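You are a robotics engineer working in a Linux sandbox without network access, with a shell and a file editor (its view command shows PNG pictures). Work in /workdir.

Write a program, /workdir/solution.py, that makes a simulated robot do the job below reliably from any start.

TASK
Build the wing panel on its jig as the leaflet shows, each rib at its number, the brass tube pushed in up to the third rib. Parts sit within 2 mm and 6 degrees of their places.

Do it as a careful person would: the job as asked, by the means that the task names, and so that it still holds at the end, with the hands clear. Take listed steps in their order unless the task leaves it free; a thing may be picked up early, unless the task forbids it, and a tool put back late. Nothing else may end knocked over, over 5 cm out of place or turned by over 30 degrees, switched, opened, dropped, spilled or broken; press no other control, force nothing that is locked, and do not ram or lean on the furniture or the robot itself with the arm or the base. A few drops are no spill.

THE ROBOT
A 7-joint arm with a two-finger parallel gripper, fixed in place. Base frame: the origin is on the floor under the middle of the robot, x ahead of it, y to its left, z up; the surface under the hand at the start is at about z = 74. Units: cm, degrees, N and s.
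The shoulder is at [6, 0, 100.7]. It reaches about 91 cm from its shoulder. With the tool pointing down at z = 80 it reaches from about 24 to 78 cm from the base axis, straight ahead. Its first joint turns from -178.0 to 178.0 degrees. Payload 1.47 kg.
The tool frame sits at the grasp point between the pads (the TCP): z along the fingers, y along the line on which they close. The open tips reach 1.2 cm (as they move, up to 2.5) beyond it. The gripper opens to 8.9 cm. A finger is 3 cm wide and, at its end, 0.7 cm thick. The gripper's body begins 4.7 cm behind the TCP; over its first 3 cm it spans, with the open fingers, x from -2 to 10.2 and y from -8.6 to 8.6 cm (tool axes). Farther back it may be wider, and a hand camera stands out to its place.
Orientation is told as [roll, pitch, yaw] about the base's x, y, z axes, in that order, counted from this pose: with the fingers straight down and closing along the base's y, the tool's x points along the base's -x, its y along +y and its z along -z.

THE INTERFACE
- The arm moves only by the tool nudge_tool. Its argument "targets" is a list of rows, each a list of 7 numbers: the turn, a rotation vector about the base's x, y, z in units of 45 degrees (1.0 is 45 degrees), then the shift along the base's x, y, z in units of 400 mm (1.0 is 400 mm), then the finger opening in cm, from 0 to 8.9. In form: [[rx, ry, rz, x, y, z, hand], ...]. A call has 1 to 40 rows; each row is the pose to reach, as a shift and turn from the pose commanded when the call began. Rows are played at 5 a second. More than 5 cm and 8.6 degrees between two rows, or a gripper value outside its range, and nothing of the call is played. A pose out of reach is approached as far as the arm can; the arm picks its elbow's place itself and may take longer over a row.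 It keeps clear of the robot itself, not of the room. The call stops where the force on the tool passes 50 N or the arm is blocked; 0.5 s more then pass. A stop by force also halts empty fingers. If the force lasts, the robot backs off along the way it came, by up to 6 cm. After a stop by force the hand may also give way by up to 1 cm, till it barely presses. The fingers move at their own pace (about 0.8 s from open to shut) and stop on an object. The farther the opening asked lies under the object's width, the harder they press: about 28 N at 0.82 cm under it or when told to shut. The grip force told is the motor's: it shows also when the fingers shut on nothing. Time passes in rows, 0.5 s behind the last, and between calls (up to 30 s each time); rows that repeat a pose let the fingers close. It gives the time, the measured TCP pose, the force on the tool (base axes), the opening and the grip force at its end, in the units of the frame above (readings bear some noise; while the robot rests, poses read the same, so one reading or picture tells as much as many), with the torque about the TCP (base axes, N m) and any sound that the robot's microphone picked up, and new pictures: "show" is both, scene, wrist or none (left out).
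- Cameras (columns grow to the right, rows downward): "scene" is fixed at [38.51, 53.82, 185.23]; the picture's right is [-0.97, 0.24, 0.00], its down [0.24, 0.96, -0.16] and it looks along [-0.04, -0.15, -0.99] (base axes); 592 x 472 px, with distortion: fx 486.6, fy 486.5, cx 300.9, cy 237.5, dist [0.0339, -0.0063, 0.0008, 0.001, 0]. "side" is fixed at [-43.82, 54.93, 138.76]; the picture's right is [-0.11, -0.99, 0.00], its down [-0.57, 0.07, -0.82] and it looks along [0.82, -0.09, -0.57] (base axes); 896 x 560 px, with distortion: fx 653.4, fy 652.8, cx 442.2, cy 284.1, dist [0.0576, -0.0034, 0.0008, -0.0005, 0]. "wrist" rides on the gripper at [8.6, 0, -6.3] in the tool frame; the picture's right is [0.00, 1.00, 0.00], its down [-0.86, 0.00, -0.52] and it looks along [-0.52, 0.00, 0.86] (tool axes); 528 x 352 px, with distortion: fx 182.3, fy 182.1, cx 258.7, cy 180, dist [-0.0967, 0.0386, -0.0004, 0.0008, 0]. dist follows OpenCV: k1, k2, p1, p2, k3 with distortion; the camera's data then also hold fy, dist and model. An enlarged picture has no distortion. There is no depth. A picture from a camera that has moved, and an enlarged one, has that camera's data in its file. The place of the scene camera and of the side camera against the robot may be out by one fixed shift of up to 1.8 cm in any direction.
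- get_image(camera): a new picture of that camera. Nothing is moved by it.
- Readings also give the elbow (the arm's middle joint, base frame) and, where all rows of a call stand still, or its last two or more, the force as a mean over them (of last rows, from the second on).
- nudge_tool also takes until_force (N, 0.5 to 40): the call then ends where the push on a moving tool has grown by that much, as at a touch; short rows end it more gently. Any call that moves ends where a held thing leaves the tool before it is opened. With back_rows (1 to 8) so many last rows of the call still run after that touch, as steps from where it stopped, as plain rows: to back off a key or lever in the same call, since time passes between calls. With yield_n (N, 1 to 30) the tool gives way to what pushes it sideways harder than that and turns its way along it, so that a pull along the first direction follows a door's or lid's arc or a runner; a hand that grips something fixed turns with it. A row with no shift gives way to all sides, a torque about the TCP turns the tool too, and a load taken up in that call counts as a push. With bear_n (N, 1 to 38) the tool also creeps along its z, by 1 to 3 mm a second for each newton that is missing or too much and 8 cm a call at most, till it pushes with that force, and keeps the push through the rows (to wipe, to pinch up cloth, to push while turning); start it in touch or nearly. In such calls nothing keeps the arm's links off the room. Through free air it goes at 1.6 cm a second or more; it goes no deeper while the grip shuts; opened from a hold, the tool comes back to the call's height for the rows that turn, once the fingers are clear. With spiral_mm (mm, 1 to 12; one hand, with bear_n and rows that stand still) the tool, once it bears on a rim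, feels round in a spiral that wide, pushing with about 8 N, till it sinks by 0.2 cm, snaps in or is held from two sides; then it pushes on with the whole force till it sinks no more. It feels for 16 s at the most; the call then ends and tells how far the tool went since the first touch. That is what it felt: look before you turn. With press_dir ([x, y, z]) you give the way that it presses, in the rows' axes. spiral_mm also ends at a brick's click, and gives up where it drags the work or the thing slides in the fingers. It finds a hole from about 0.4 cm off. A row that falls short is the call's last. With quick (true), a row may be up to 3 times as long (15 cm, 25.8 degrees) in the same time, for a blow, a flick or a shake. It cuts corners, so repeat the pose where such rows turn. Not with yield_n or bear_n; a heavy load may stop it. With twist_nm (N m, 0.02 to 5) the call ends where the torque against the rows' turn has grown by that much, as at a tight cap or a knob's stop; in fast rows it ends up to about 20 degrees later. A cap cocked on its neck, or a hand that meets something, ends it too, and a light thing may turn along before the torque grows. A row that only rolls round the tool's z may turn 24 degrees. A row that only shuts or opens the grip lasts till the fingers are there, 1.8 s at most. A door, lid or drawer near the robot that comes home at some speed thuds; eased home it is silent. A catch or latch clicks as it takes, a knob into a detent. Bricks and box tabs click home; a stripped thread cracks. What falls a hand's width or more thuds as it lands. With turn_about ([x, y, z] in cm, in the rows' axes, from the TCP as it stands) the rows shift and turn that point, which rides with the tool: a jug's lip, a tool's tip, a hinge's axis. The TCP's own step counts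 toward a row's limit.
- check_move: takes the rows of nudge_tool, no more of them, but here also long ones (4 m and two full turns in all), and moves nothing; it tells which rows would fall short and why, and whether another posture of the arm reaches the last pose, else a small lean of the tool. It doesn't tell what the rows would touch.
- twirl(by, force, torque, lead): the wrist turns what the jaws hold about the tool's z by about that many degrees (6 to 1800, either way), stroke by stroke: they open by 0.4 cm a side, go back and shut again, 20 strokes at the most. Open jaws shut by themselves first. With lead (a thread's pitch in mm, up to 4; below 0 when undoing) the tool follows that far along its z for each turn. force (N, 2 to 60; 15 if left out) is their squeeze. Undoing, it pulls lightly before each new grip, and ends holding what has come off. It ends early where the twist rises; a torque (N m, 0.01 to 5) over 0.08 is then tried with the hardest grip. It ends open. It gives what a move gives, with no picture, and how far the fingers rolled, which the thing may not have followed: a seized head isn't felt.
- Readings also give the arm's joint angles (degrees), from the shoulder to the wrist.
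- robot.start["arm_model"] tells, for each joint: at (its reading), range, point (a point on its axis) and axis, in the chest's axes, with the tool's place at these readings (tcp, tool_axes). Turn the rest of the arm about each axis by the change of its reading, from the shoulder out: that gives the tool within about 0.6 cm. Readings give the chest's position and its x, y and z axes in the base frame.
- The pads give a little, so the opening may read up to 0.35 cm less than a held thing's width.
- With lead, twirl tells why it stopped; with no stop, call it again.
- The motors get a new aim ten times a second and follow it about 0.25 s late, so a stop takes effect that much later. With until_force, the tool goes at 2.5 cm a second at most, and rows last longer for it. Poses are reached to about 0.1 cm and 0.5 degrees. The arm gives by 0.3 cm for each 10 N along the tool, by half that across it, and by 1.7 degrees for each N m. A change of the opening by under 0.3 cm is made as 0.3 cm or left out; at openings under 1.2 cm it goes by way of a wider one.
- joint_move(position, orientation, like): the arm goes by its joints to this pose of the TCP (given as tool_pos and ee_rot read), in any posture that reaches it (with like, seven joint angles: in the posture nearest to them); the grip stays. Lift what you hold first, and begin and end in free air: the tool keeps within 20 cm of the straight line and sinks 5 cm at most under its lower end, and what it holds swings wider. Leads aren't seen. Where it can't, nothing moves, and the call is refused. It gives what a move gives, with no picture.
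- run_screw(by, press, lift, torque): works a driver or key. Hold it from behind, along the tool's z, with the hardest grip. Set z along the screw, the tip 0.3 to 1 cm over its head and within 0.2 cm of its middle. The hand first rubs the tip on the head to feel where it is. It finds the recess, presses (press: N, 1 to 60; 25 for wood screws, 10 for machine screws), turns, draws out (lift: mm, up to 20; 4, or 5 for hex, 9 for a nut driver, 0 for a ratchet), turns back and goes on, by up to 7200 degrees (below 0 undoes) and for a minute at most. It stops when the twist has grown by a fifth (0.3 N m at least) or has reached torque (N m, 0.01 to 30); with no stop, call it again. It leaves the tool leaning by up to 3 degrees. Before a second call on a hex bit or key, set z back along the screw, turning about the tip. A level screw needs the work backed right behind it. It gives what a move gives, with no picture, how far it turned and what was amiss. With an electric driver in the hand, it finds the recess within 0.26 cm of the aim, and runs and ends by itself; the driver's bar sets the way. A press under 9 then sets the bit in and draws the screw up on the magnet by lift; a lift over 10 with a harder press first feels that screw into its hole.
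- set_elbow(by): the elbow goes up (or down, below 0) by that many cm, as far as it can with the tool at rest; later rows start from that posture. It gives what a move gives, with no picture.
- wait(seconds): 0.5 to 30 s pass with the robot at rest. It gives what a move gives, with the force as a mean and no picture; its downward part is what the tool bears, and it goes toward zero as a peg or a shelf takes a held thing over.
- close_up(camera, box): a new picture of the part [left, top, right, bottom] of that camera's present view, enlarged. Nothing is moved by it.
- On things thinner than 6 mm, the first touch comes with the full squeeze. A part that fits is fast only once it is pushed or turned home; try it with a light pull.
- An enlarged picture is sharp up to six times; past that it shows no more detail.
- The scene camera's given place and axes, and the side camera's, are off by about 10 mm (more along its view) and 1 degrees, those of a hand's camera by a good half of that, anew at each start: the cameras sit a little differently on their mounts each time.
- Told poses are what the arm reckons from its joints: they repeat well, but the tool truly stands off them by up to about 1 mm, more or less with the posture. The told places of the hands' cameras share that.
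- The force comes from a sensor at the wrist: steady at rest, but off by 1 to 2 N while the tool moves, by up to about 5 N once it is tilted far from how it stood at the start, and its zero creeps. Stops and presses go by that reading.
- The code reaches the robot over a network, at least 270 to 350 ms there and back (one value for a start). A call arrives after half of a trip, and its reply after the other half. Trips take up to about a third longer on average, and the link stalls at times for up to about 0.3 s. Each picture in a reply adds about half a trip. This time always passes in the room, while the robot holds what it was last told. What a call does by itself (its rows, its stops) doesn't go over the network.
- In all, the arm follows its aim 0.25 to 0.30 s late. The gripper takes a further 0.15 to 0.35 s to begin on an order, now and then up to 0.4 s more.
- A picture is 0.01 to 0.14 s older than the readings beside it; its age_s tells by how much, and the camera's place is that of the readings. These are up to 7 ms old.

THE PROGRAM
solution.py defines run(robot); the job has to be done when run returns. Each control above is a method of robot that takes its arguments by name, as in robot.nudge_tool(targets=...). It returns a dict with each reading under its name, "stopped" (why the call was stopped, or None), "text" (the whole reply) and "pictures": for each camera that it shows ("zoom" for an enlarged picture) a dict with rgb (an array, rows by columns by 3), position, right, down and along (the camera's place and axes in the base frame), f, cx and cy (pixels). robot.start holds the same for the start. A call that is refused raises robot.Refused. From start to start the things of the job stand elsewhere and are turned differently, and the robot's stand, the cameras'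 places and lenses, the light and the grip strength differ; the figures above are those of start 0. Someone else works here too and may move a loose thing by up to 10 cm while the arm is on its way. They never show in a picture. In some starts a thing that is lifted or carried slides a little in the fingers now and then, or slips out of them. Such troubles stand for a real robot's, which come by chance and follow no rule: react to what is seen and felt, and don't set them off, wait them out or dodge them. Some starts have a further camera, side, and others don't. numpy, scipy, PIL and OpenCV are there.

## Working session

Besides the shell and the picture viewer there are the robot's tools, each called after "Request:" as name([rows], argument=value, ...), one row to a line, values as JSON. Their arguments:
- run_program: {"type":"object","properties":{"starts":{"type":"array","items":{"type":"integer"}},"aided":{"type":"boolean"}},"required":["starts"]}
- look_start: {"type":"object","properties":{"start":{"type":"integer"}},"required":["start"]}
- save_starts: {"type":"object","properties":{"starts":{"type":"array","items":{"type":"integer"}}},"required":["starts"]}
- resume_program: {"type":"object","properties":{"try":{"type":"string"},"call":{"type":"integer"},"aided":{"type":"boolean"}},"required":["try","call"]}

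Start 0 reads:
clock: 0.0
tool_pos: [19.61, 46.3, 109.74]
ee_rot: [0.1, 0.0, 0.0]
wrist_force: [0.0, 0.0, 0.0]
ft_torque: [0.0, 0.0, 0.0]
grip_width: 8.9
finger_force: 0.1
joint angles: [72.4, 1.0, 1.2, 94.4, 0.0, 84.5, -106.3]
elbow: [7.6, 5.48, 129.88]
chest position: [0.01, 0.01, 100.7]
chest axes: [[1.0, 0.0002, 0.0], [-0.0002, 1.0, 0.0], [0.0, 0.0, 1.0]]
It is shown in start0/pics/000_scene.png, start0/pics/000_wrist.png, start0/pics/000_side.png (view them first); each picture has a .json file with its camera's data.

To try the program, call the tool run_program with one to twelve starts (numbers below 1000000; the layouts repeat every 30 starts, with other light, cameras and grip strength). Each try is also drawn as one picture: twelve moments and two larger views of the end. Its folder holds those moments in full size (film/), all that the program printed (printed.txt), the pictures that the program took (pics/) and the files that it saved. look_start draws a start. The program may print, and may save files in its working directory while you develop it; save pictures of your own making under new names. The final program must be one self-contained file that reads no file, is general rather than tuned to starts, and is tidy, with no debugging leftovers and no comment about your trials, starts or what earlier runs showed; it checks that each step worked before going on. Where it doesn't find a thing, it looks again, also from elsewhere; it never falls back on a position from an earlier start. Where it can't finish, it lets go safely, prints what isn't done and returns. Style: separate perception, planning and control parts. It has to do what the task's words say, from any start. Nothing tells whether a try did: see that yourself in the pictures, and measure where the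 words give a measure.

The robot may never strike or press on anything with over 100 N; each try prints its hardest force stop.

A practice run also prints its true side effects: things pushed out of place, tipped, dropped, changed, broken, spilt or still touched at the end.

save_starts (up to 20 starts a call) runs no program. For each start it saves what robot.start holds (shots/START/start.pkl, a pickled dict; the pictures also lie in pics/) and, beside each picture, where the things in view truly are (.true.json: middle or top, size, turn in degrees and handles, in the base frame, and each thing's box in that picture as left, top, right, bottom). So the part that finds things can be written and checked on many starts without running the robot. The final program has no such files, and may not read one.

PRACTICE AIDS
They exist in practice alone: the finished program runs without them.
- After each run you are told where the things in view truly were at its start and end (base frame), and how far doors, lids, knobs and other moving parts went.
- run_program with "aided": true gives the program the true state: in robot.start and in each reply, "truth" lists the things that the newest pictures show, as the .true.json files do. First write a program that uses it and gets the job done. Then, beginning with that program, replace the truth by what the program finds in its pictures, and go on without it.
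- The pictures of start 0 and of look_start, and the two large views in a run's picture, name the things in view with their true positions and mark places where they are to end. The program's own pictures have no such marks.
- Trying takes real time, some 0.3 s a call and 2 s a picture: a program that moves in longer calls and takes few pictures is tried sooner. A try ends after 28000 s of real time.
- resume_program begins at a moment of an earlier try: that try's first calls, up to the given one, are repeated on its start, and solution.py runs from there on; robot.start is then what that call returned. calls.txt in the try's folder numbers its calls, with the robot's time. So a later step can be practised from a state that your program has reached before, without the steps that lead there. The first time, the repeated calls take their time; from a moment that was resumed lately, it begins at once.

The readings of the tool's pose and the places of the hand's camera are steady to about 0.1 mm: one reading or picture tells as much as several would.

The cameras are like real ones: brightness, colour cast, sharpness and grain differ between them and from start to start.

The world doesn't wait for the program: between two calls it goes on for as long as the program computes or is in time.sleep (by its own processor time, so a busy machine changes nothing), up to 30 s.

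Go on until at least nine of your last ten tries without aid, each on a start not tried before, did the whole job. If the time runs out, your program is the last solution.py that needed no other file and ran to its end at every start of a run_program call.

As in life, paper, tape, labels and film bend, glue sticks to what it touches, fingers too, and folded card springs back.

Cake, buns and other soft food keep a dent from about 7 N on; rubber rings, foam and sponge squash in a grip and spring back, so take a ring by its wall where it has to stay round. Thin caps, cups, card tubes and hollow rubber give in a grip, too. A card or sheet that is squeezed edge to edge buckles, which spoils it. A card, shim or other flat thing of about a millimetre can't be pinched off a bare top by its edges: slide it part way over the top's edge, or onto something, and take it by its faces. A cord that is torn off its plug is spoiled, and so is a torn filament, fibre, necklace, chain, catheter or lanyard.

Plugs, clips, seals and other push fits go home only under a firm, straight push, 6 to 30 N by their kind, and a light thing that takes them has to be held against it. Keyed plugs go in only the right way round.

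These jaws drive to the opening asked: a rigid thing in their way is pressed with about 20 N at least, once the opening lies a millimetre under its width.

```bash
cd /workdir; ls -laR . | head -50; nproc; free -g; python3 -c "import numpy, scipy, cv2, PIL; print(numpy.__version__, scipy.__version__, cv2.__version__, PIL.__version__)"; python3 --version
```

```text
.:
total 16
drwxr-xr-x  4 agent agent 4096 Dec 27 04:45 .
drwxr-xr-x 22 root  root  4096 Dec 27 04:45 ..
drwxr-xr-x  2 agent agent 4096 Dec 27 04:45 pics
drwxr-xr-x  3 agent agent 4096 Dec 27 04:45 start0

./pics:
total 8
drwxr-xr-x 2 agent agent 4096 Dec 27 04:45 .
drwxr-xr-x 4 agent agent 4096 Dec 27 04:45 ..

./start0:
total 12
drwxr-xr-x 3 agent agent 4096 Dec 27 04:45 .
drwxr-xr-x 4 agent agent 4096 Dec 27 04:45 ..
drwxr-xr-x 2 agent agent 4096 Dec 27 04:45 pics

./start0/pics:
total 1560
drwxr-xr-x 2 agent agent   4096 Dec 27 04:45 .
drwxr-xr-x 3 agent agent   4096 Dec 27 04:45 ..
-rw-r--r-- 1 agent agent    273 Jan  1  1970 000_scene.json
-rw-r--r-- 1 agent agent 438638 Jan  1  1970 000_scene.png
-rw-r--r-- 1 agent agent    277 Jan  1  1970 000_side.json
-rw-r--r-- 1 agent agent 822900 Jan  1  1970 000_side.png
-rw-r--r-- 1 agent agent    269 Jan  1  1970 000_wrist.json
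-rw-r--r-- 1 agent agent 310575 Jan  1  1970 000_wrist.png
2
               total        used        free      shared  buff/cache   available
Mem:               3           0           3           0           0           3
Swap:              0           0           0
2.3.5 1.16.1 4.12.0 12.3.0
Python 3.13.15
```

View /workdir/start0/pics/000_scene.png

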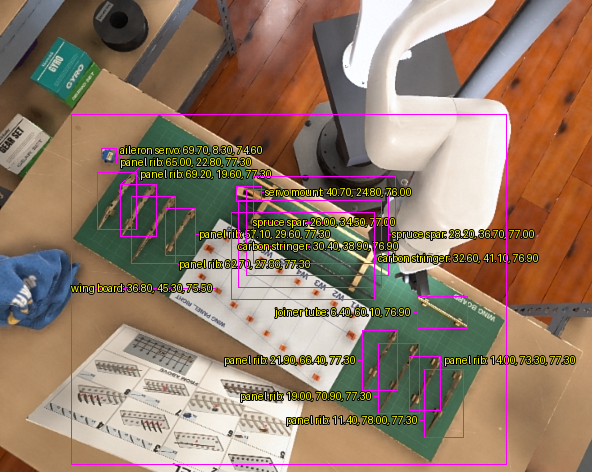

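View /workdir/start0/pics/000_wrist.png

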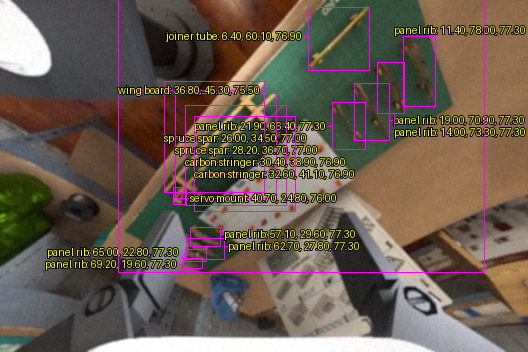

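View /workdir/start0/pics/000_side.png

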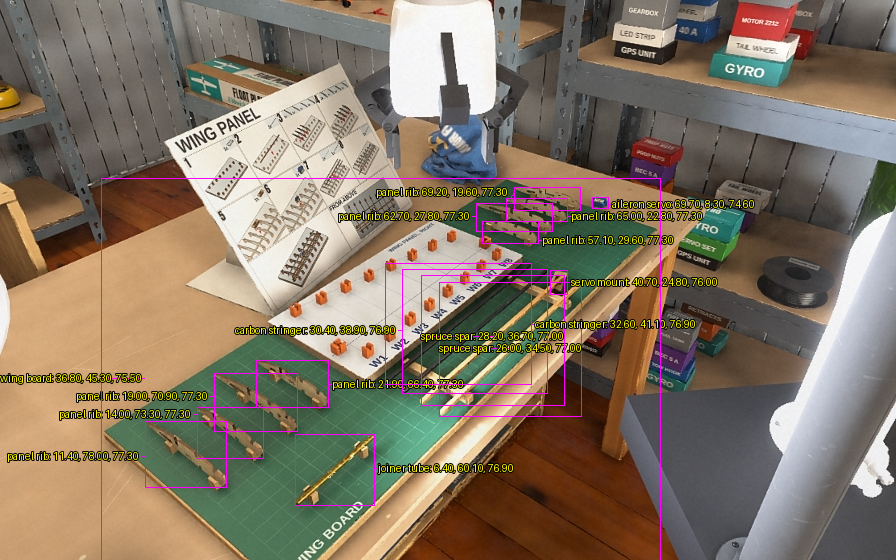

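Request:
save_starts(starts=[0,1,2,3,4,5,6,7,8,9])

```text
shots/0: start.pkl, pics/000_scene.true.json, pics/000_wrist.true.json, pics/000_side.true.json
shots/1: start.pkl, pics/000_scene.true.json, pics/000_wrist.true.json, pics/000_side.true.json
shots/2: start.pkl, pics/000_scene.true.json, pics/000_wrist.true.json, pics/000_side.true.json
shots/3: start.pkl, pics/000_scene.true.json, pics/000_wrist.true.json, pics/000_side.true.json
shots/4: start.pkl, pics/000_scene.true.json, pics/000_wrist.true.json, pics/000_side.true.json
shots/5: start.pkl, pics/000_scene.true.json, pics/000_wrist.true.json, pics/000_side.true.json
shots/6: start.pkl, pics/000_scene.true.json, pics/000_wrist.true.json, pics/000_side.true.json
shots/7: start.pkl, pics/000_scene.true.json, pics/000_wrist.true.json, pics/000_side.true.json
shots/8: start.pkl, pics/000_scene.true.json, pics/000_wrist.true.json, pics/000_side.true.json
shots/9: start.pkl, pics/000_scene.true.json, pics/000_wrist.true.json, pics/000_side.true.json
```

```bash
cd /workdir; cat start0/pics/*.json; echo; ls -R shots | head -40
```

```text
{"position": [38.51, 53.82, 185.23], "right": [-0.9697, 0.2442, 0.0], "down": [0.2412, 0.9578, -0.1561], "along": [-0.0381, -0.1514, -0.9877], "f": 486.6, "cx": 300.9, "cy": 237.5, "fy": 486.5, "dist": [0.0339, -0.0063, 0.0008, 0.001, 0], "model": "radial", "age_s": 0.094}{"position": [-43.82, 54.93, 138.76], "right": [-0.1143, -0.9934, 0.0], "down": [-0.5677, 0.0653, -0.8206], "along": [0.8152, -0.0938, -0.5715], "f": 653.4, "cx": 442.2, "cy": 284.1, "fy": 652.8, "dist": [0.0576, -0.0034, 0.0008, -0.0005, 0], "model": "radial", "age_s": 0.049}{"position": [10.89, 46.29, 116.1], "right": [0.0009, 1.0, 0.001], "down": [0.8558, -0.0014, 0.5174], "along": [0.5174, 0.0004, -0.8558], "f":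 182.3, "cx": 258.7, "cy": 180.0, "fy": 182.1, "dist": [-0.0967, 0.0386, -0.0004, 0.0008, 0], "model": "radial", "age_s": 0.03}
shots:
0
1
2
3
4
5
6
7
8
9

shots/0:
pics
start.pkl

shots/0/pics:
000_scene.json
000_scene.png
000_scene.true.json
000_side.json
000_side.png
000_side.true.json
000_wrist.json
000_wrist.png
000_wrist.true.json

shots/1:
pics
start.pkl

shots/1/pics:
000_scene.json
000_scene.png
000_scene.true.json
000_side.json
000_side.png
000_side.true.json
000_wrist.json
000_wrist.png
```

```bash
cd /workdir; cat shots/0/pics/000_scene.true.json; echo; python3 -c "
import pickle
d=pickle.load(open('shots/0/start.pkl','rb'))
for k,v in d.items():
    if k=='pictures':
        for c,p in v.items():
            print(c,{a:(b.shape if hasattr(b,'shape') and b.ndim==3 else b) for a,b in p.items()})
    else: print(k,':',v)
"
```

```text
{"time_s": 0.0, "things": [{"name": "panel rib", "centre": [62.7, 27.8, 77.3], "size": [0.3, 17.1, 2.4], "yaw": -45.0, "tilt": 0, "foot_top_z": [76.1, 78.5], "box": [131, 196, 175, 263]}, {"name": "panel rib", "centre": [19.0, 70.9, 77.3], "size": [0.3, 16.3, 2.4], "yaw": -45.0, "tilt": 0, "foot_top_z": [76.1, 78.5], "box": [378, 343, 419, 413]}, {"name": "panel rib", "centre": [11.4, 78.0, 77.3], "size": [0.3, 15.6, 2.4], "yaw": -45.0, "tilt": 0, "foot_top_z": [76.1, 78.5], "box": [424, 369, 463, 437]}, {"name": "panel rib", "centre": [69.2, 19.6, 77.3], "size": [0.3, 14.8, 2.4], "yaw": -45.0, "tilt": 0, "foot_top_z": [76.1, 78.5], "box": [97, 172, 136, 229]}, {"name": "panel rib", "centre": [21.9, 66.4, 77.3], "size": [0.3, 14.1, 2.4], "yaw": -45.0, "tilt": 0, "foot_top_z": [76.1, 78.5], "box": [362, 330, 397, 390]}, {"name": "panel rib", "centre": [65.0, 22.8, 77.3], "size": [0.3, 13.4, 2.4], "yaw": -45.0, "tilt": 0, "foot_top_z":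 [76.1, 78.5], "box": [120, 184, 156, 236]}, {"name": "panel rib", "centre": [14.0, 73.3, 77.3], "size": [0.3, 12.6, 2.4], "yaw": -45.0, "tilt": 0, "foot_top_z": [76.1, 78.5], "box": [409, 356, 440, 410]}, {"name": "panel rib", "centre": [57.1, 29.6, 77.3], "size": [0.3, 11.8, 2.4], "yaw": -45.0, "tilt": 0, "foot_top_z": [76.1, 78.5], "box": [165, 208, 195, 255]}, {"name": "spruce spar", "centre": [26.0, 34.5, 77.0], "size": [36.0, 0.6, 0.6], "yaw": -45.0, "tilt": 0, "foot_top_z": [76.7, 77.3], "box": [253, 176, 395, 263]}, {"name": "spruce spar", "centre": [28.2, 36.7, 77.0], "size": [36.0, 0.6, 0.6], "yaw": -45.0, "tilt": 0, "foot_top_z": [76.7, 77.3], "box": [246, 189, 388, 275]}, {"name": "carbon stringer", "centre": [30.4, 38.9, 76.9], "size": [36.0, 0.5, 0.5], "yaw": -45.0, "tilt": 0, "foot_top_z": [76.7, 77.2], "box": [238, 200, 381, 287]}, {"name": "carbon stringer", "centre": [32.6, 41.1, 76.9], "size": [36.0, 0.5, 0.5], "yaw": -45.0, "tilt": 0, "foot_top_z": [76.7, 77.2], "box": [231, 212, 374, 299]}, {"name": "servo mount", "centre": [40.7, 24.8, 76.0], "size": [5.2, 2.0, 1.1], "yaw": 153.0, "tilt": 0, "foot_top_z": [75.5, 76.6], "box": [236, 186, 261, 201]}, {"name": "aileron servo", "centre": [69.7, 8.3, 74.6], "size": [3.2, 1.2, 2.8], "yaw": -123.0, "tilt": 90, "foot_top_z": [74.0, 75.2], "box": [101, 148, 116, 163]}, {"name": "joiner tube", "centre": [6.4, 60.1, 76.9], "size": [12.0, 0.6, 0.6], "yaw": -45.0, "tilt": 15, "foot_top_z": [76.5, 77.3], "box": [417, 296, 467, 328]}, {"name": "wing board", "centre": [36.8, 45.3, 75.5], "size": [90.0, 34.0, 3.0], "yaw": -45.0, "tilt": 0, "foot_top_z": [74.0, 77.0], "box": [71, 114, 506, 464]}]}
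stopped : None
text : clock: 0.0
tool_pos: [19.61, 46.3, 109.74]
ee_rot: [0.1, 0.0, 0.0]
wrist_force: [0.0, 0.0, 0.0]
ft_torque: [0.0, 0.0, 0.0]
grip_width: 8.9
finger_force: 0.1
joint angles: [72.4, 1.0, 1.2, 94.4, 0.0, 84.5, -106.3]
elbow: [7.6, 5.48, 129.88]
chest position: [0.01, 0.01, 100.7]
chest axes: [[1.0, 0.0002, 0.0], [-0.0002, 1.0, 0.0], [0.0, 0.0, 1.0]]
clock : 0.0
tool_pos : [19.61, 46.3, 109.74]
ee_rot : [0.1, 0.0, 0.0]
wrist_force : [0.0, 0.0, 0.0]
ft_torque : [0.0, 0.0, 0.0]
grip_width : 8.9
finger_force : 0.1
joint angles : [72.4, 1.0, 1.2, 94.4, 0.0, 84.5, -106.3]
elbow : [7.6, 5.48, 129.88]
chest position : [0.01, 0.01, 100.7]
chest axes : [[1.0, 0.0002, 0.0], [-0.0002, 1.0, 0.0], [0.0, 0.0, 1.0]]
scene {'position': array([ 38.51,  53.82, 185.23]), 'right': array([-0.9697,  0.2442,  0.    ]), 'down': array([ 0.2412,  0.9578, -0.1561]), 'along': array([-0.0381, -0.1514, -0.9877]), 'f': 486.6, 'cx': 300.9, 'cy': 237.5, 'fy': 486.5, 'dist': array([ 0.0339, -0.0063,  0.0008,  0.001 ,  0.    ]), 'model': 'radial', 'age_s': 0.094, 'rgb': (472, 592, 3)}
wrist {'position': array([ 10.89,  46.29, 116.1 ]), 'right': array([9.e-04, 1.e+00, 1.e-03]), 'down': array([ 0.8558, -0.0014,  0.5174]), 'along': array([ 5.174e-01,  4.000e-04, -8.558e-01]), 'f': 182.3, 'cx': 258.7, 'cy': 180.0, 'fy': 182.1, 'dist': array([-0.0967,  0.0386, -0.0004,  0.0008,  0.    ]), 'model': 'radial', 'age_s': 0.03, 'rgb': (352, 528, 3)}
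side {'position': array([-43.82,  54.93, 138.76]), 'right': array([-0.1143, -0.9934,  0.    ]), 'down': array([-0.5677,  0.0653, -0.8206]), 'along': array([ 0.8152, -0.0938, -0.5715]), 'f': 653.4, 'cx': 442.2, 'cy': 284.1, 'fy': 652.8, 'dist': array([ 0.0576, -0.0034,  0.0008, -0.0005,  0.    ]), 'model': 'radial', 'age_s': 0.049, 'rgb': (560, 896, 3)}
arm_model : {'at': [72.38, 1.04, 1.24, 94.37, -0.02, 84.48, -106.33], 'range': [[-175.0, 175.0], [-116.0, 118.0], [-175.0, 175.0], [-3.0, 181.0], [-175.0, 175.0], [-95.0, 178.0], [-175.0, 175.0]], 'point': [[6.0, 0.0, 0.0], [6.0, 0.0, 0.0], [6.16, 0.51, 29.3], [7.64, 5.54, 29.2], [17.47, 38.96, 33.68], [17.47, 38.96, 33.68], [19.62, 46.27, 23.99]], 'axis': [[0.0, 0.0, 1.0], [-0.9531, 0.3027, 0.0], [0.0055, 0.0174, 0.9998], [-0.9594, 0.2821, 0.0004], [0.2808, 0.9551, -0.0944], [-0.9594, 0.2821, 0.0], [0.0004, 0.0016, -1.0]], 'slides': [False, False, False, False, False, False, False], 'tcp': [19.62, 46.29, 9.01], 'tool_axes': [[-1.0, 0.0009, -0.0004], [0.0009, 1.0, 0.0016], [0.0004, 0.0016, -1.0]]}
```

View /workdir/shots/0/pics/000_side.png

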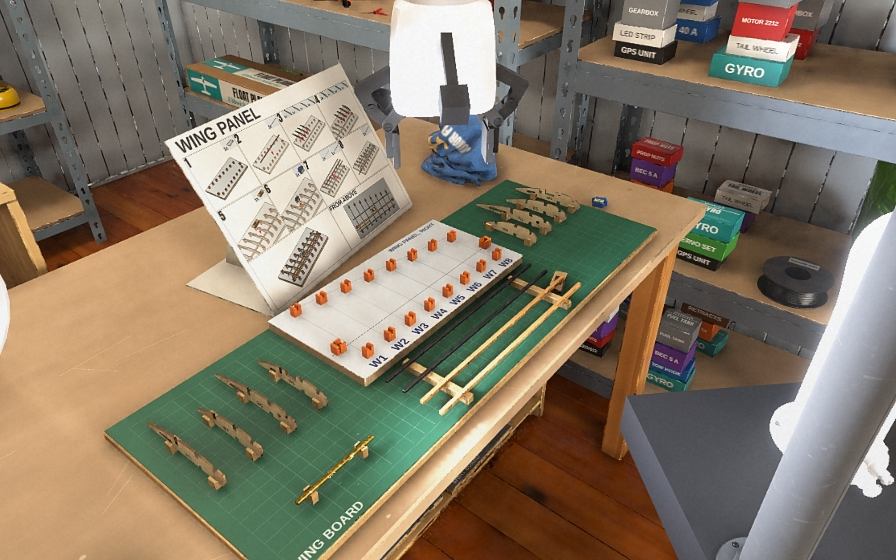

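```bash
cd /workdir; mkdir -p v; python3 -c "
from PIL import Image
ims=[Image.open(f'shots/{i}/pics/000_scene.png') for i in range(1,10)]
print([i.size for i in ims])
W,H=592,472
M=Image.new('RGB',(W*3,H*3))
for k,i in enumerate(ims): M.paste(i,((k%3)*W,(k//3)*H))
M.save('v/m.png')
"
cat > solution.py <<'E'
def run(robot):
    for cam, box in [('side',[160,60,420,320]),('side',[160,90,300,230]),('side',[260,60,400,200]),('side',[220,180,360,320]),('side',[290,130,430,270]),
                     ('side',[260,210,530,390]),('side',[140,350,340,500]),('side',[470,170,620,260]),('side',[380,260,590,420]),('side',[280,420,390,520]),
                     ('scene',[20,320,300,472])]:
        r = robot.close_up(camera=cam, box=box)
        print(r['text'])
        print({k:(v.shape if k=='rgb' else v) for k,v in r['pictures']['zoom'].items()})
E
```

```text
[(592, 472), (592, 472), (592, 472), (592, 472), (592, 472), (592, 472), (592, 472), (592, 472), (592, 472)]
```

Request:
run_program(starts=[0], aided=true)

```text
start 0: the program ran to its end; ended at 6 s after 11 calls; force stops 0; side effects: none; picture: runs/002_start0/film.png
truly, at the start (base frame, cm): panel rib middle [62.7, 27.8, 77.3], turned -45.0 degrees; panel rib middle [19.0, 70.9, 77.3], turned -45.0 degrees; panel rib middle [11.4, 78.0, 77.3], turned -45.0 degrees; panel rib middle [69.2, 19.6, 77.3], turned -45.0 degrees; panel rib middle [21.9, 66.4, 77.3], turned -45.0 degrees; panel rib middle [65.0, 22.8, 77.3], turned -45.0 degrees; panel rib middle [14.0, 73.3, 77.3], turned -45.0 degrees; panel rib middle [57.1, 29.6, 77.3], turned -45.0 degrees; spruce spar middle [26.0, 34.5, 77.0], turned -45.0 degrees; spruce spar middle [28.2, 36.7, 77.0], turned -45.0 degrees; carbon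 stringer middle [30.4, 38.9, 76.9], turned -45.0 degrees; carbon stringer middle [32.6, 41.1, 76.9], turned -45.0 degrees; servo mount middle [40.7, 24.8, 76.0], turned 153.0 degrees; aileron servo middle [69.7, 8.3, 74.6], turned -123.0 degrees; joiner tube middle [6.4, 60.1, 76.9], turned -45.0 degrees; wing board middle [36.8, 45.3, 75.5], turned -45.0 degrees
truly, at the end (base frame, cm): panel rib middle [62.7, 27.8, 77.3], turned -45.0 degrees; panel rib middle [19.0, 70.9, 77.3], turned -45.0 degrees; panel rib middle [11.4, 78.0, 77.3], turned -45.0 degrees; panel rib middle [69.2, 19.6, 77.3], turned -45.0 degrees; panel rib middle [21.9, 66.4, 77.3], turned -45.0 degrees; panel rib middle [65.0, 22.8, 77.3], turned -45.0 degrees; panel rib middle [14.0, 73.3, 77.3], turned -45.0 degrees; panel rib middle [57.1, 29.6, 77.3], turned -45.0 degrees; spruce spar middle [26.0, 34.5, 77.0], turned -45.0 degrees; spruce spar middle [28.2, 36.7, 77.0], turned -45.0 degrees; carbon stringer middle [30.4, 38.9, 76.9], turned -45.0 degrees; carbon stringer middle [32.6, 41.1, 76.9], turned -45.0 degrees; servo mount middle [40.7, 24.8, 76.0], turned 153.0 degrees; aileron servo middle [69.7, 8.3, 74.6], turned -123.0 degrees; joiner tube middle [6.4, 60.1, 76.9], turned -45.0 degrees; wing board middle [36.8, 45.3, 75.5], turned -45.0 degrees
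2645.6, 'cx': 899.5, 'cy': 902.5, 'age_s': 0.081, 'rgb': (563, 896, 3)}
4.03 times; it has an f, cx and cy of its own
{'position': array([-43.82,  54.93, 138.76]), 'right': array([-0.1143, -0.9934,  0.    ]), 'down': array([-0.5677,  0.0653, -0.8206]), 'along': array([ 0.8152, -0.0938, -0.5715]), 'f': 2630.4, 'cx': 1057.1, 'cy': 418.6, 'age_s': 0.087, 'rgb': (563, 896, 3)}
4.03 times; it has an f, cx and cy of its own
{'position': array([-43.82,  54.93, 138.76]), 'right': array([-0.1143, -0.9934,  0.    ]), 'down': array([-0.5677,  0.0653, -0.8206]), 'along': array([ 0.8152, -0.0938, -0.5715]), 'f': 2633.4, 'cx': 778.1, 'cy': 619.9, 'age_s': 0.093, 'rgb': (563, 896, 3)}
3.13 times; it has an f, cx and cy of its own
{'position': array([-43.82,  54.93, 138.76]), 'right': array([-0.1143, -0.9934,  0.    ]), 'down': array([-0.5677,  0.0653, -0.8206]), 'along': array([ 0.8152, -0.0938, -0.5715]), 'f': 2045.8, 'cx': 594.4, 'cy': 232.0, 'age_s': 0.08, 'rgb': (563, 896, 3)}
3.77 times; it has an f, cx and cy of its own
{'position': array([-43.82,  54.93, 138.76]), 'right': array([-0.1143, -0.9934,  0.    ]), 'down': array([-0.5677,  0.0653, -0.8206]), 'along': array([ 0.8152, -0.0938, -0.5715]), 'f': 2465.2, 'cx': 1201.7, 'cy': -245.3, 'age_s': 0.086, 'rgb': (563, 896, 3)}
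6.00 times; it has an f, cx and cy of its own
{'position': array([-43.82,  54.93, 138.76]), 'right': array([-0.1143, -0.9934,  0.    ]), 'down': array([-0.5677,  0.0653, -0.8206]), 'along': array([ 0.8152, -0.0938, -0.5715]), 'f': 3919.8, 'cx': -166.9, 'cy': 695.6, 'age_s': 0.082, 'rgb': (563, 896, 3)}
3.53 times; it has an f, cx and cy of its own
{'position': array([-43.82,  54.93, 138.76]), 'right': array([-0.1143, -0.9934,  0.    ]), 'down': array([-0.5677,  0.0653, -0.8206]), 'along': array([ 0.8152, -0.0938, -0.5715]), 'f': 2304.4, 'cx': 297.6, 'cy': 84.9, 'age_s': 0.078, 'rgb': (563, 896, 3)}
5.69 times; it has an f, cx and cy of its own
{'position': array([-43.82,  54.93, 138.76]), 'right': array([-0.1143, -0.9934,  0.    ]), 'down': array([-0.5677,  0.0653, -0.8206]), 'along': array([ 0.8152, -0.0938, -0.5715]), 'f': 3715.8, 'cx': 1053.3, 'cy': -768.3, 'age_s': 0.084, 'rgb': (563, 896, 3)}
2.14 times; it has an f, cx and cy of its own
{'position': array([ 38.51,  53.82, 185.23]), 'right': array([-0.9697,  0.2442,  0.    ]), 'down': array([ 0.2412,  0.9578, -0.1561]), 'along': array([-0.0381, -0.1514, -0.9877]), 'f': 1039.0, 'cx': 593.8, 'cy': -38.1, 'age_s': 0.069, 'rgb': (476, 592, 3)}
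```

View /workdir/v/m.png

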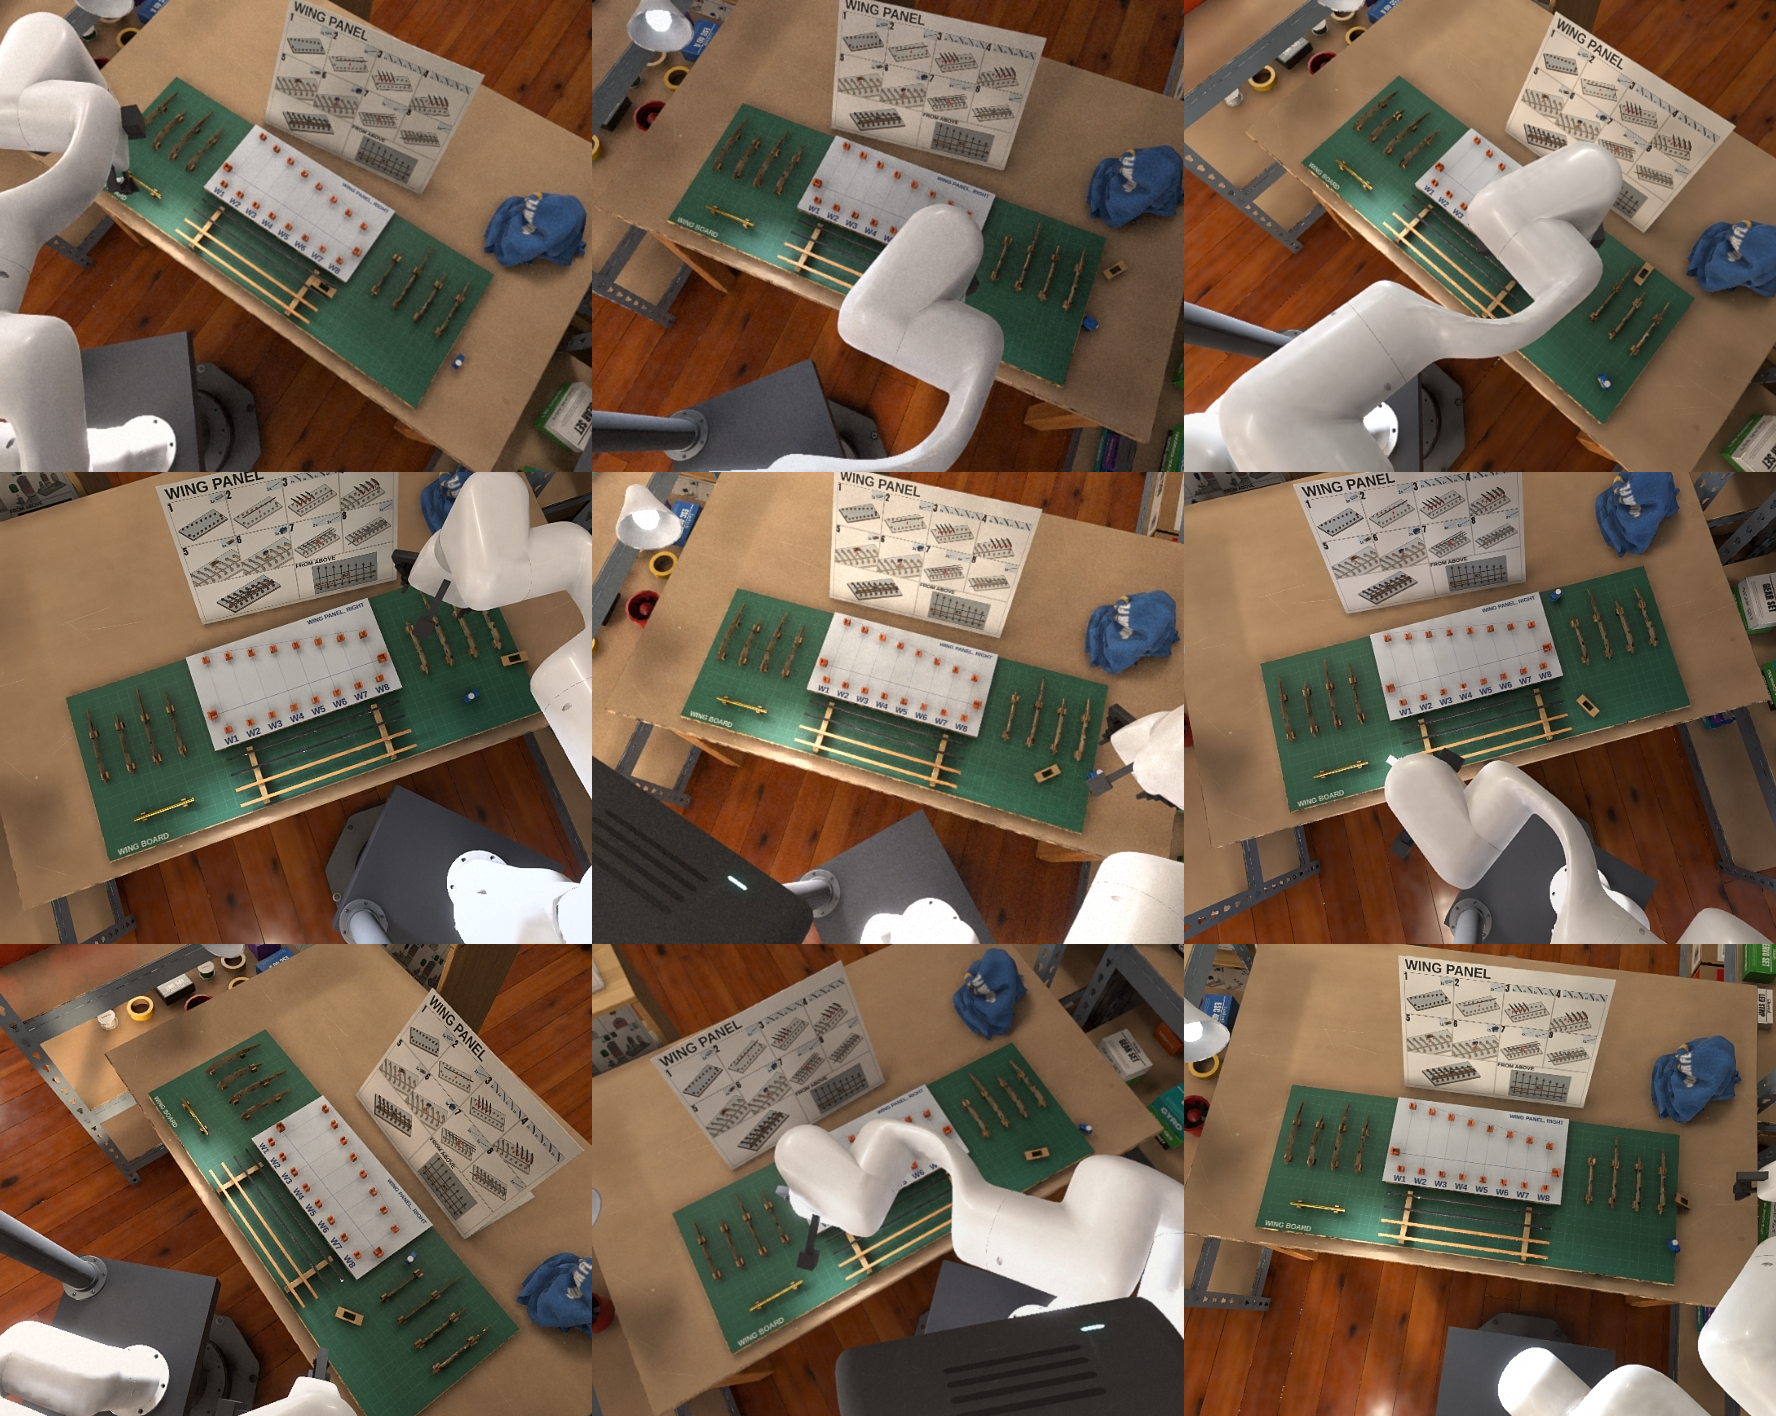

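```bash
cd /workdir; ls -R runs | head -60; cat runs/002_start0/calls.txt
```

```text
runs:
002_start0

runs/002_start0:
calls.txt
film
film.png
pics
printed.txt
solution.py

runs/002_start0/film:
00_0s.png
01_0s.png
02_0s.png
03_5s.png
04_5s.png
05_5s.png
06_5s.png
07_5s.png
08_5s.png
09_6s.png
10_6s.png
11_6s.png

runs/002_start0/pics:
000_scene.json
000_scene.png
000_side.json
000_side.png
000_wrist.json
000_wrist.png
001_zoom.json
001_zoom.png
002_zoom.json
002_zoom.png
003_zoom.json
003_zoom.png
004_zoom.json
004_zoom.png
005_zoom.json
005_zoom.png
006_zoom.json
006_zoom.png
007_zoom.json
007_zoom.png
008_zoom.json
008_zoom.png
009_zoom.json
009_zoom.png
010_zoom.json
010_zoom.png
012_zoom.json
012_zoom.png
1 0.2 s close_up
2 0.8 s close_up
3 1.3 s close_up
4 1.8 s close_up
5 2.4 s close_up
6 2.9 s close_up
7 3.4 s close_up
8 4.0 s close_up
9 4.5 s close_up
10 5.0 s close_up
11 5.6 s close_up
```

View /workdir/runs/002_start0/film.png

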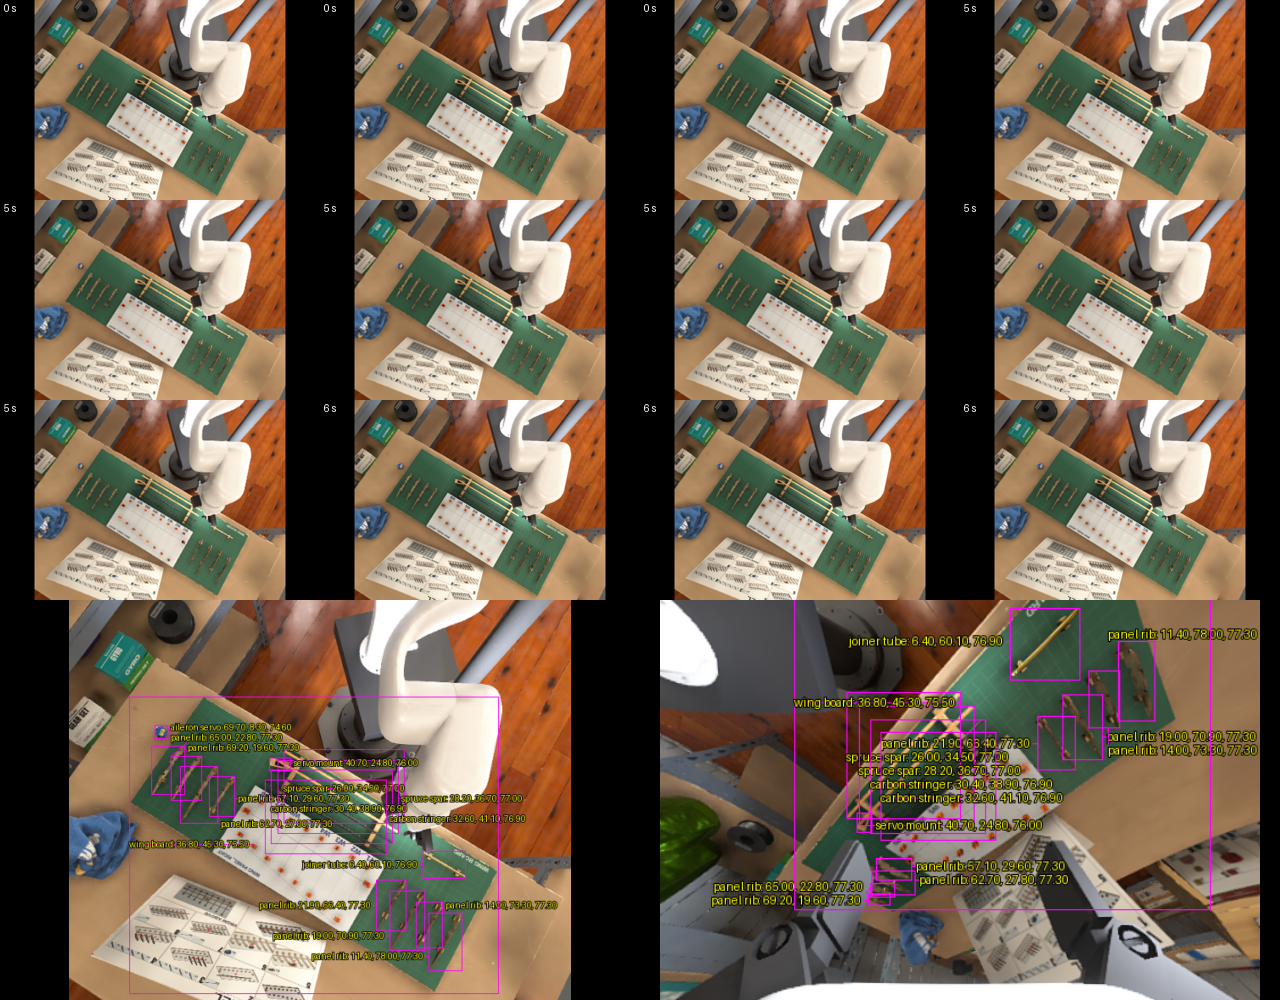

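View /workdir/runs/002_start0/pics/001_zoom.png

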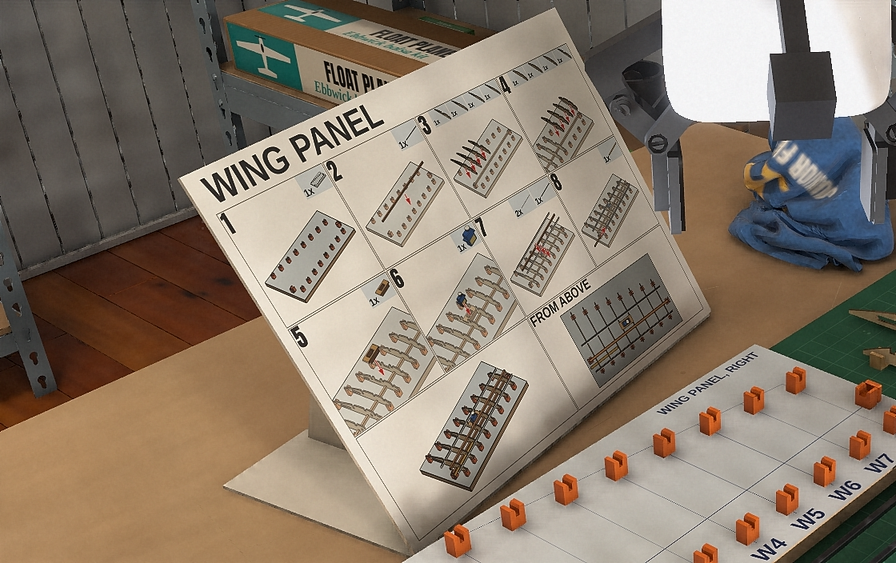

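View /workdir/runs/002_start0/pics/003_zoom.png

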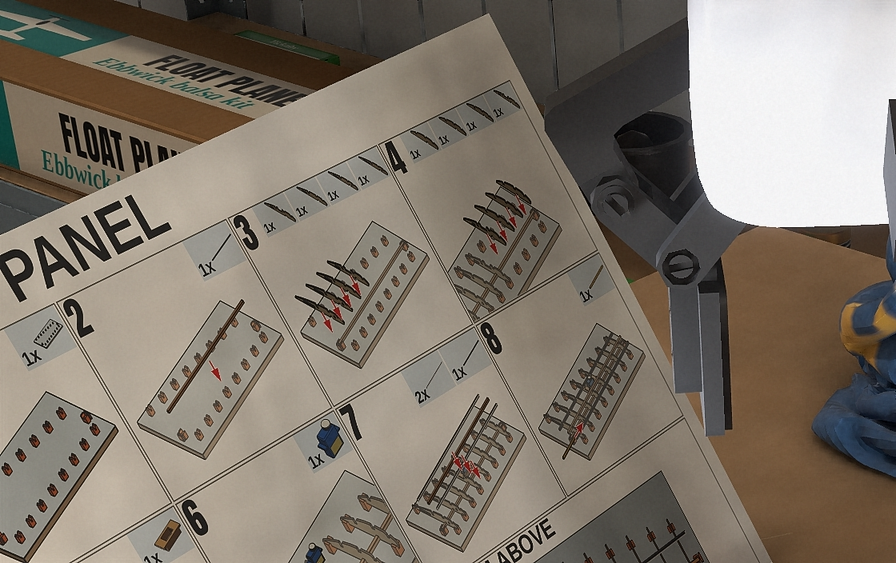

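View /workdir/runs/002_start0/pics/006_zoom.png

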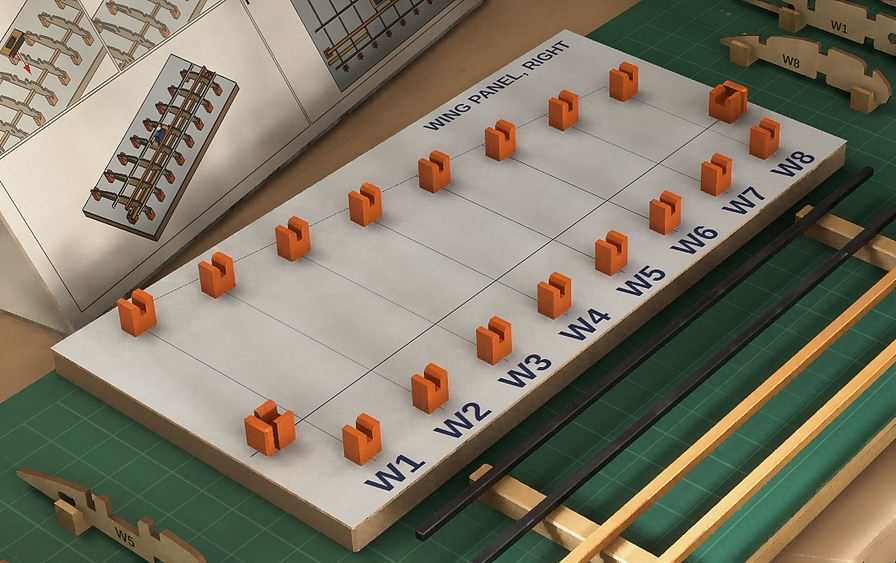

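View /workdir/runs/002_start0/pics/007_zoom.png

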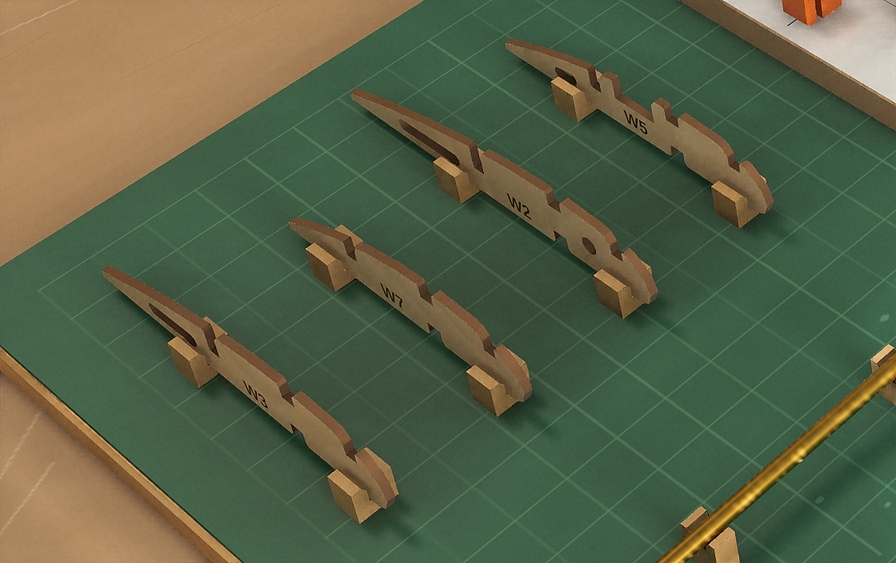

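```bash
cd /workdir; cat > tr.py <<'E'
import json,sys,numpy as np,glob
def things(s):
    out={}
    best=None
    for c in ['scene','side','wrist']:
        try: t=json.load(open(f'shots/{s}/pics/000_{c}.true.json'))['things']
        except FileNotFoundError: continue
        for x in t: out[(x['name'],tuple(x['centre']))]=x
    return list(out.values())
if __name__=='__main__':
  for s in sys.argv[1:]:
    T=things(s)
    b=[t for t in T if t['name']=='wing board'][0]
    a=np.radians(b['yaw']);R=np.array([[np.cos(a),-np.sin(a)],[np.sin(a),np.cos(a)]])
    print('start',s,'board',b['centre'],b['yaw'])
    L=[]
    for t in T:
        p=R.T@(np.array(t['centre'][:2])-b['centre'][:2])
        if t['name']=='panel rib': L.append(f"{t['size'][1]}@({p[0]:.1f},{p[1]:.1f},{(t['yaw']-b['yaw'])%360:.0f})")
        elif t['name'] in('servo mount','aileron servo','joiner tube') or s=='0':
            print('   ',t['name'],p.round(1),round(t['centre'][2]-b['centre'][2]+1.5,1),t['size'],(t['yaw']-b['yaw'])%360,t['tilt'], {k:v for k,v in t.items() if k not in('name','centre','size','yaw','tilt','box','foot_top_z')})
    print('   ',' '.join(L))
E
python3 tr.py 0 1 2 3 4 5 6 7 8 9
python3 -c "
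import pickle
for i in range(10):
    d=pickle.load(open(f'shots/{i}/start.pkl','rb'))
    print(i,d['tool_pos'],d['ee_rot'],d['joint angles'],d['chest position'],list(d['pictures']), d['pictures']['wrist']['f'], d['pictures']['scene']['position'])
"
```

```text
start 0 board [36.8, 45.3, 75.5] -45.0
    spruce spar [ -0.  -15.3] 3.0 [36.0, 0.6, 0.6] 0.0 0 {}
    spruce spar [ -0.  -12.2] 3.0 [36.0, 0.6, 0.6] 0.0 0 {}
    carbon stringer [-0.  -9.1] 2.9 [36.0, 0.5, 0.5] 0.0 0 {}
    carbon stringer [-0.  -5.9] 2.9 [36.0, 0.5, 0.5] 0.0 0 {}
    servo mount [ 17.3 -11.7] 2.0 [5.2, 2.0, 1.1] 198.0 0 {}
    aileron servo [49.4 -2.9] 0.6 [3.2, 1.2, 2.8] 282.0 90 {}
    joiner tube [-32. -11.] 2.9 [12.0, 0.6, 0.6] 0.0 15 {}
    wing board [0. 0.] 1.5 [90.0, 34.0, 3.0] 0.0 0 {}
    17.1@(30.7,5.9,0) 16.3@(-30.7,5.5,0) 15.6@(-41.1,5.2,0) 14.8@(41.1,4.7,0) 14.1@(-25.5,4.4,0) 13.4@(35.9,4.0,0) 12.6@(-35.9,3.7,0) 11.8@(25.5,3.3,0)
start 1 board [40.3, 41.7, 75.5] -45.0
    servo mount [16.2 -7. ] 2.0 [5.2, 2.0, 1.1] 0.0 0 {}
    aileron servo [47.3 -3.7] 1.4 [3.2, 1.2, 2.8] 265.0 0 {}
    joiner tube [-32. -11.] 2.9 [12.0, 0.6, 0.6] 0.0 15 {}
    17.1@(30.7,5.9,0) 16.3@(-30.8,5.6,0) 15.6@(-41.2,5.2,0) 14.8@(41.1,4.9,0) 14.1@(-25.5,4.5,0) 13.4@(35.9,4.1,0) 12.6@(-35.9,3.7,0) 11.8@(25.5,3.3,0)
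start 2 board [40.3, 41.7, 75.5] -45.0
    servo mount [48.4 10.6] 0.5 [5.2, 2.0, 1.1] 233.0 0 {}
    aileron servo [46.7 -2.5] 0.6 [3.2, 1.2, 2.8] 73.0 90 {}
    joiner tube [-32. -11.] 2.9 [12.0, 0.6, 0.6] 0.0 15 {}
    17.1@(30.7,5.9,0) 16.3@(-30.8,5.6,0) 15.6@(-41.2,5.2,0) 14.8@(41.1,4.9,0) 14.1@(-25.5,4.5,0) 13.4@(35.9,4.1,0) 12.6@(-35.9,3.7,0) 11.8@(25.5,3.4,0)
start 3 board [33.2, 41.7, 75.5] -45.0
    servo mount [33.2 13.7] 2.0 [5.2, 2.0, 1.1] 91.0 0 {}
    aileron servo [ 40.  -10.3] 2.9 [3.2, 1.2, 2.8] 335.0 0 {}
    joiner tube [-32. -11.] 2.9 [12.0, 0.6, 0.6] 0.0 15 {}
    17.1@(30.7,5.9,0) 16.3@(-30.7,5.7,0) 15.6@(-41.2,5.2,0) 14.8@(41.1,4.9,0) 14.1@(-25.5,4.5,0) 13.4@(35.9,4.1,0) 12.6@(-35.9,3.7,0) 11.8@(25.5,3.3,0)
0 [19.61, 46.3, 109.74] [0.1, 0.0, 0.0] [72.4, 1.0, 1.2, 94.4, 0.0, 84.5, -106.3] [0.01, 0.01, 100.7] ['scene', 'wrist', 'side'] 182.3 [ 38.51  53.82 185.23]
1 [16.75, 43.71, 109.63] [0.0, 0.0, 0.0] [75.7, -5.3, 0.5, 101.5, 0.0, 83.8, -103.8] [0.02, -0.0, 100.7] ['scene', 'wrist', 'side'] 182.3 [ 40.39   2.67 180.5 ]
2 [36.35, 14.54, 109.66] [0.0, 0.0, 0.0] [69.4, -33.4, -31.0, 120.7, -16.5, 88.8, -137.0] [0.0, 0.0, 100.71] ['scene', 'wrist', 'side'] 182.3 [ 25.53   0.92 179.97]
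3 [40.99, 23.54, 108.46] [0.0, -0.1, 0.0] [48.1, -11.4, -12.6, 109.5, -2.5, 81.6, -143.9] [-0.0, -0.01, 100.69] ['scene', 'wrist', 'side'] 182.3 [ 29.74   2.68 177.64]
4 [42.79, 31.95, 101.19] [0.0, 0.0, 0.1] [38.1, 1.9, 2.8, 107.3, -0.1, 70.8, -139.1] [0.01, 0.01, 100.68] ['scene', 'wrist', 'side'] 182.3 [  1.12  36.62 183.86]
5 [45.21, 9.99, 103.22] [0.0, 0.0, 0.1] [56.1, -18.4, -36.4, 120.9, -11.2, 74.3, -155.9] [0.01, -0.02, 100.7] ['scene', 'wrist', 'side'] 182.3 [  6.89  12.83 182.1 ]
6 [11.55, 34.01, 101.89] [0.0, 0.0, 0.0] [80.5, -26.0, 0.2, 133.3, 0.1, 72.7, -99.4] [-0.01, 0.01, 100.7] ['scene', 'wrist', 'side'] 182.3 [ 15.19  27.9  182.22]
7 [39.16, -0.3, 105.88] [-0.3, 0.1, -0.2] [81.8, -60.0, -48.2, 124.8, -41.2, 101.2, -136.6] [-0.0, -0.01, 100.7] ['scene', 'wrist', 'side'] 182.3 [ 38.6    2.86 176.15]
8 [13.26, 41.81, 100.66] [-0.2, 0.1, 0.0] [79.1, -9.8, 1.0, 120.9, 0.3, 69.1, -100.1] [0.01, -0.0, 100.7] ['scene', 'wrist', 'side'] 182.3 [ -3.7   24.1  180.76]
9 [44.75, -29.15, 102.48] [0.0, -0.1, 0.0] [-34.1, 1.2, -2.9, 106.0, 0.1, 72.8, 143.0] [-0.01, 0.01, 100.69] ['scene', 'wrist', 'side'] 182.3 [ 16.24  15.3  184.92]Traceback (most recent call last):
  File "/workdir/tr.py", line 13, in <module>
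    b=[t for t in T if t['name']=='wing board'][0]
      ~~~~~~~~~~~~~~~~~~~~~~~~~~~~~~~~~~~~~~~~~^^^
IndexError: list index out of range
```

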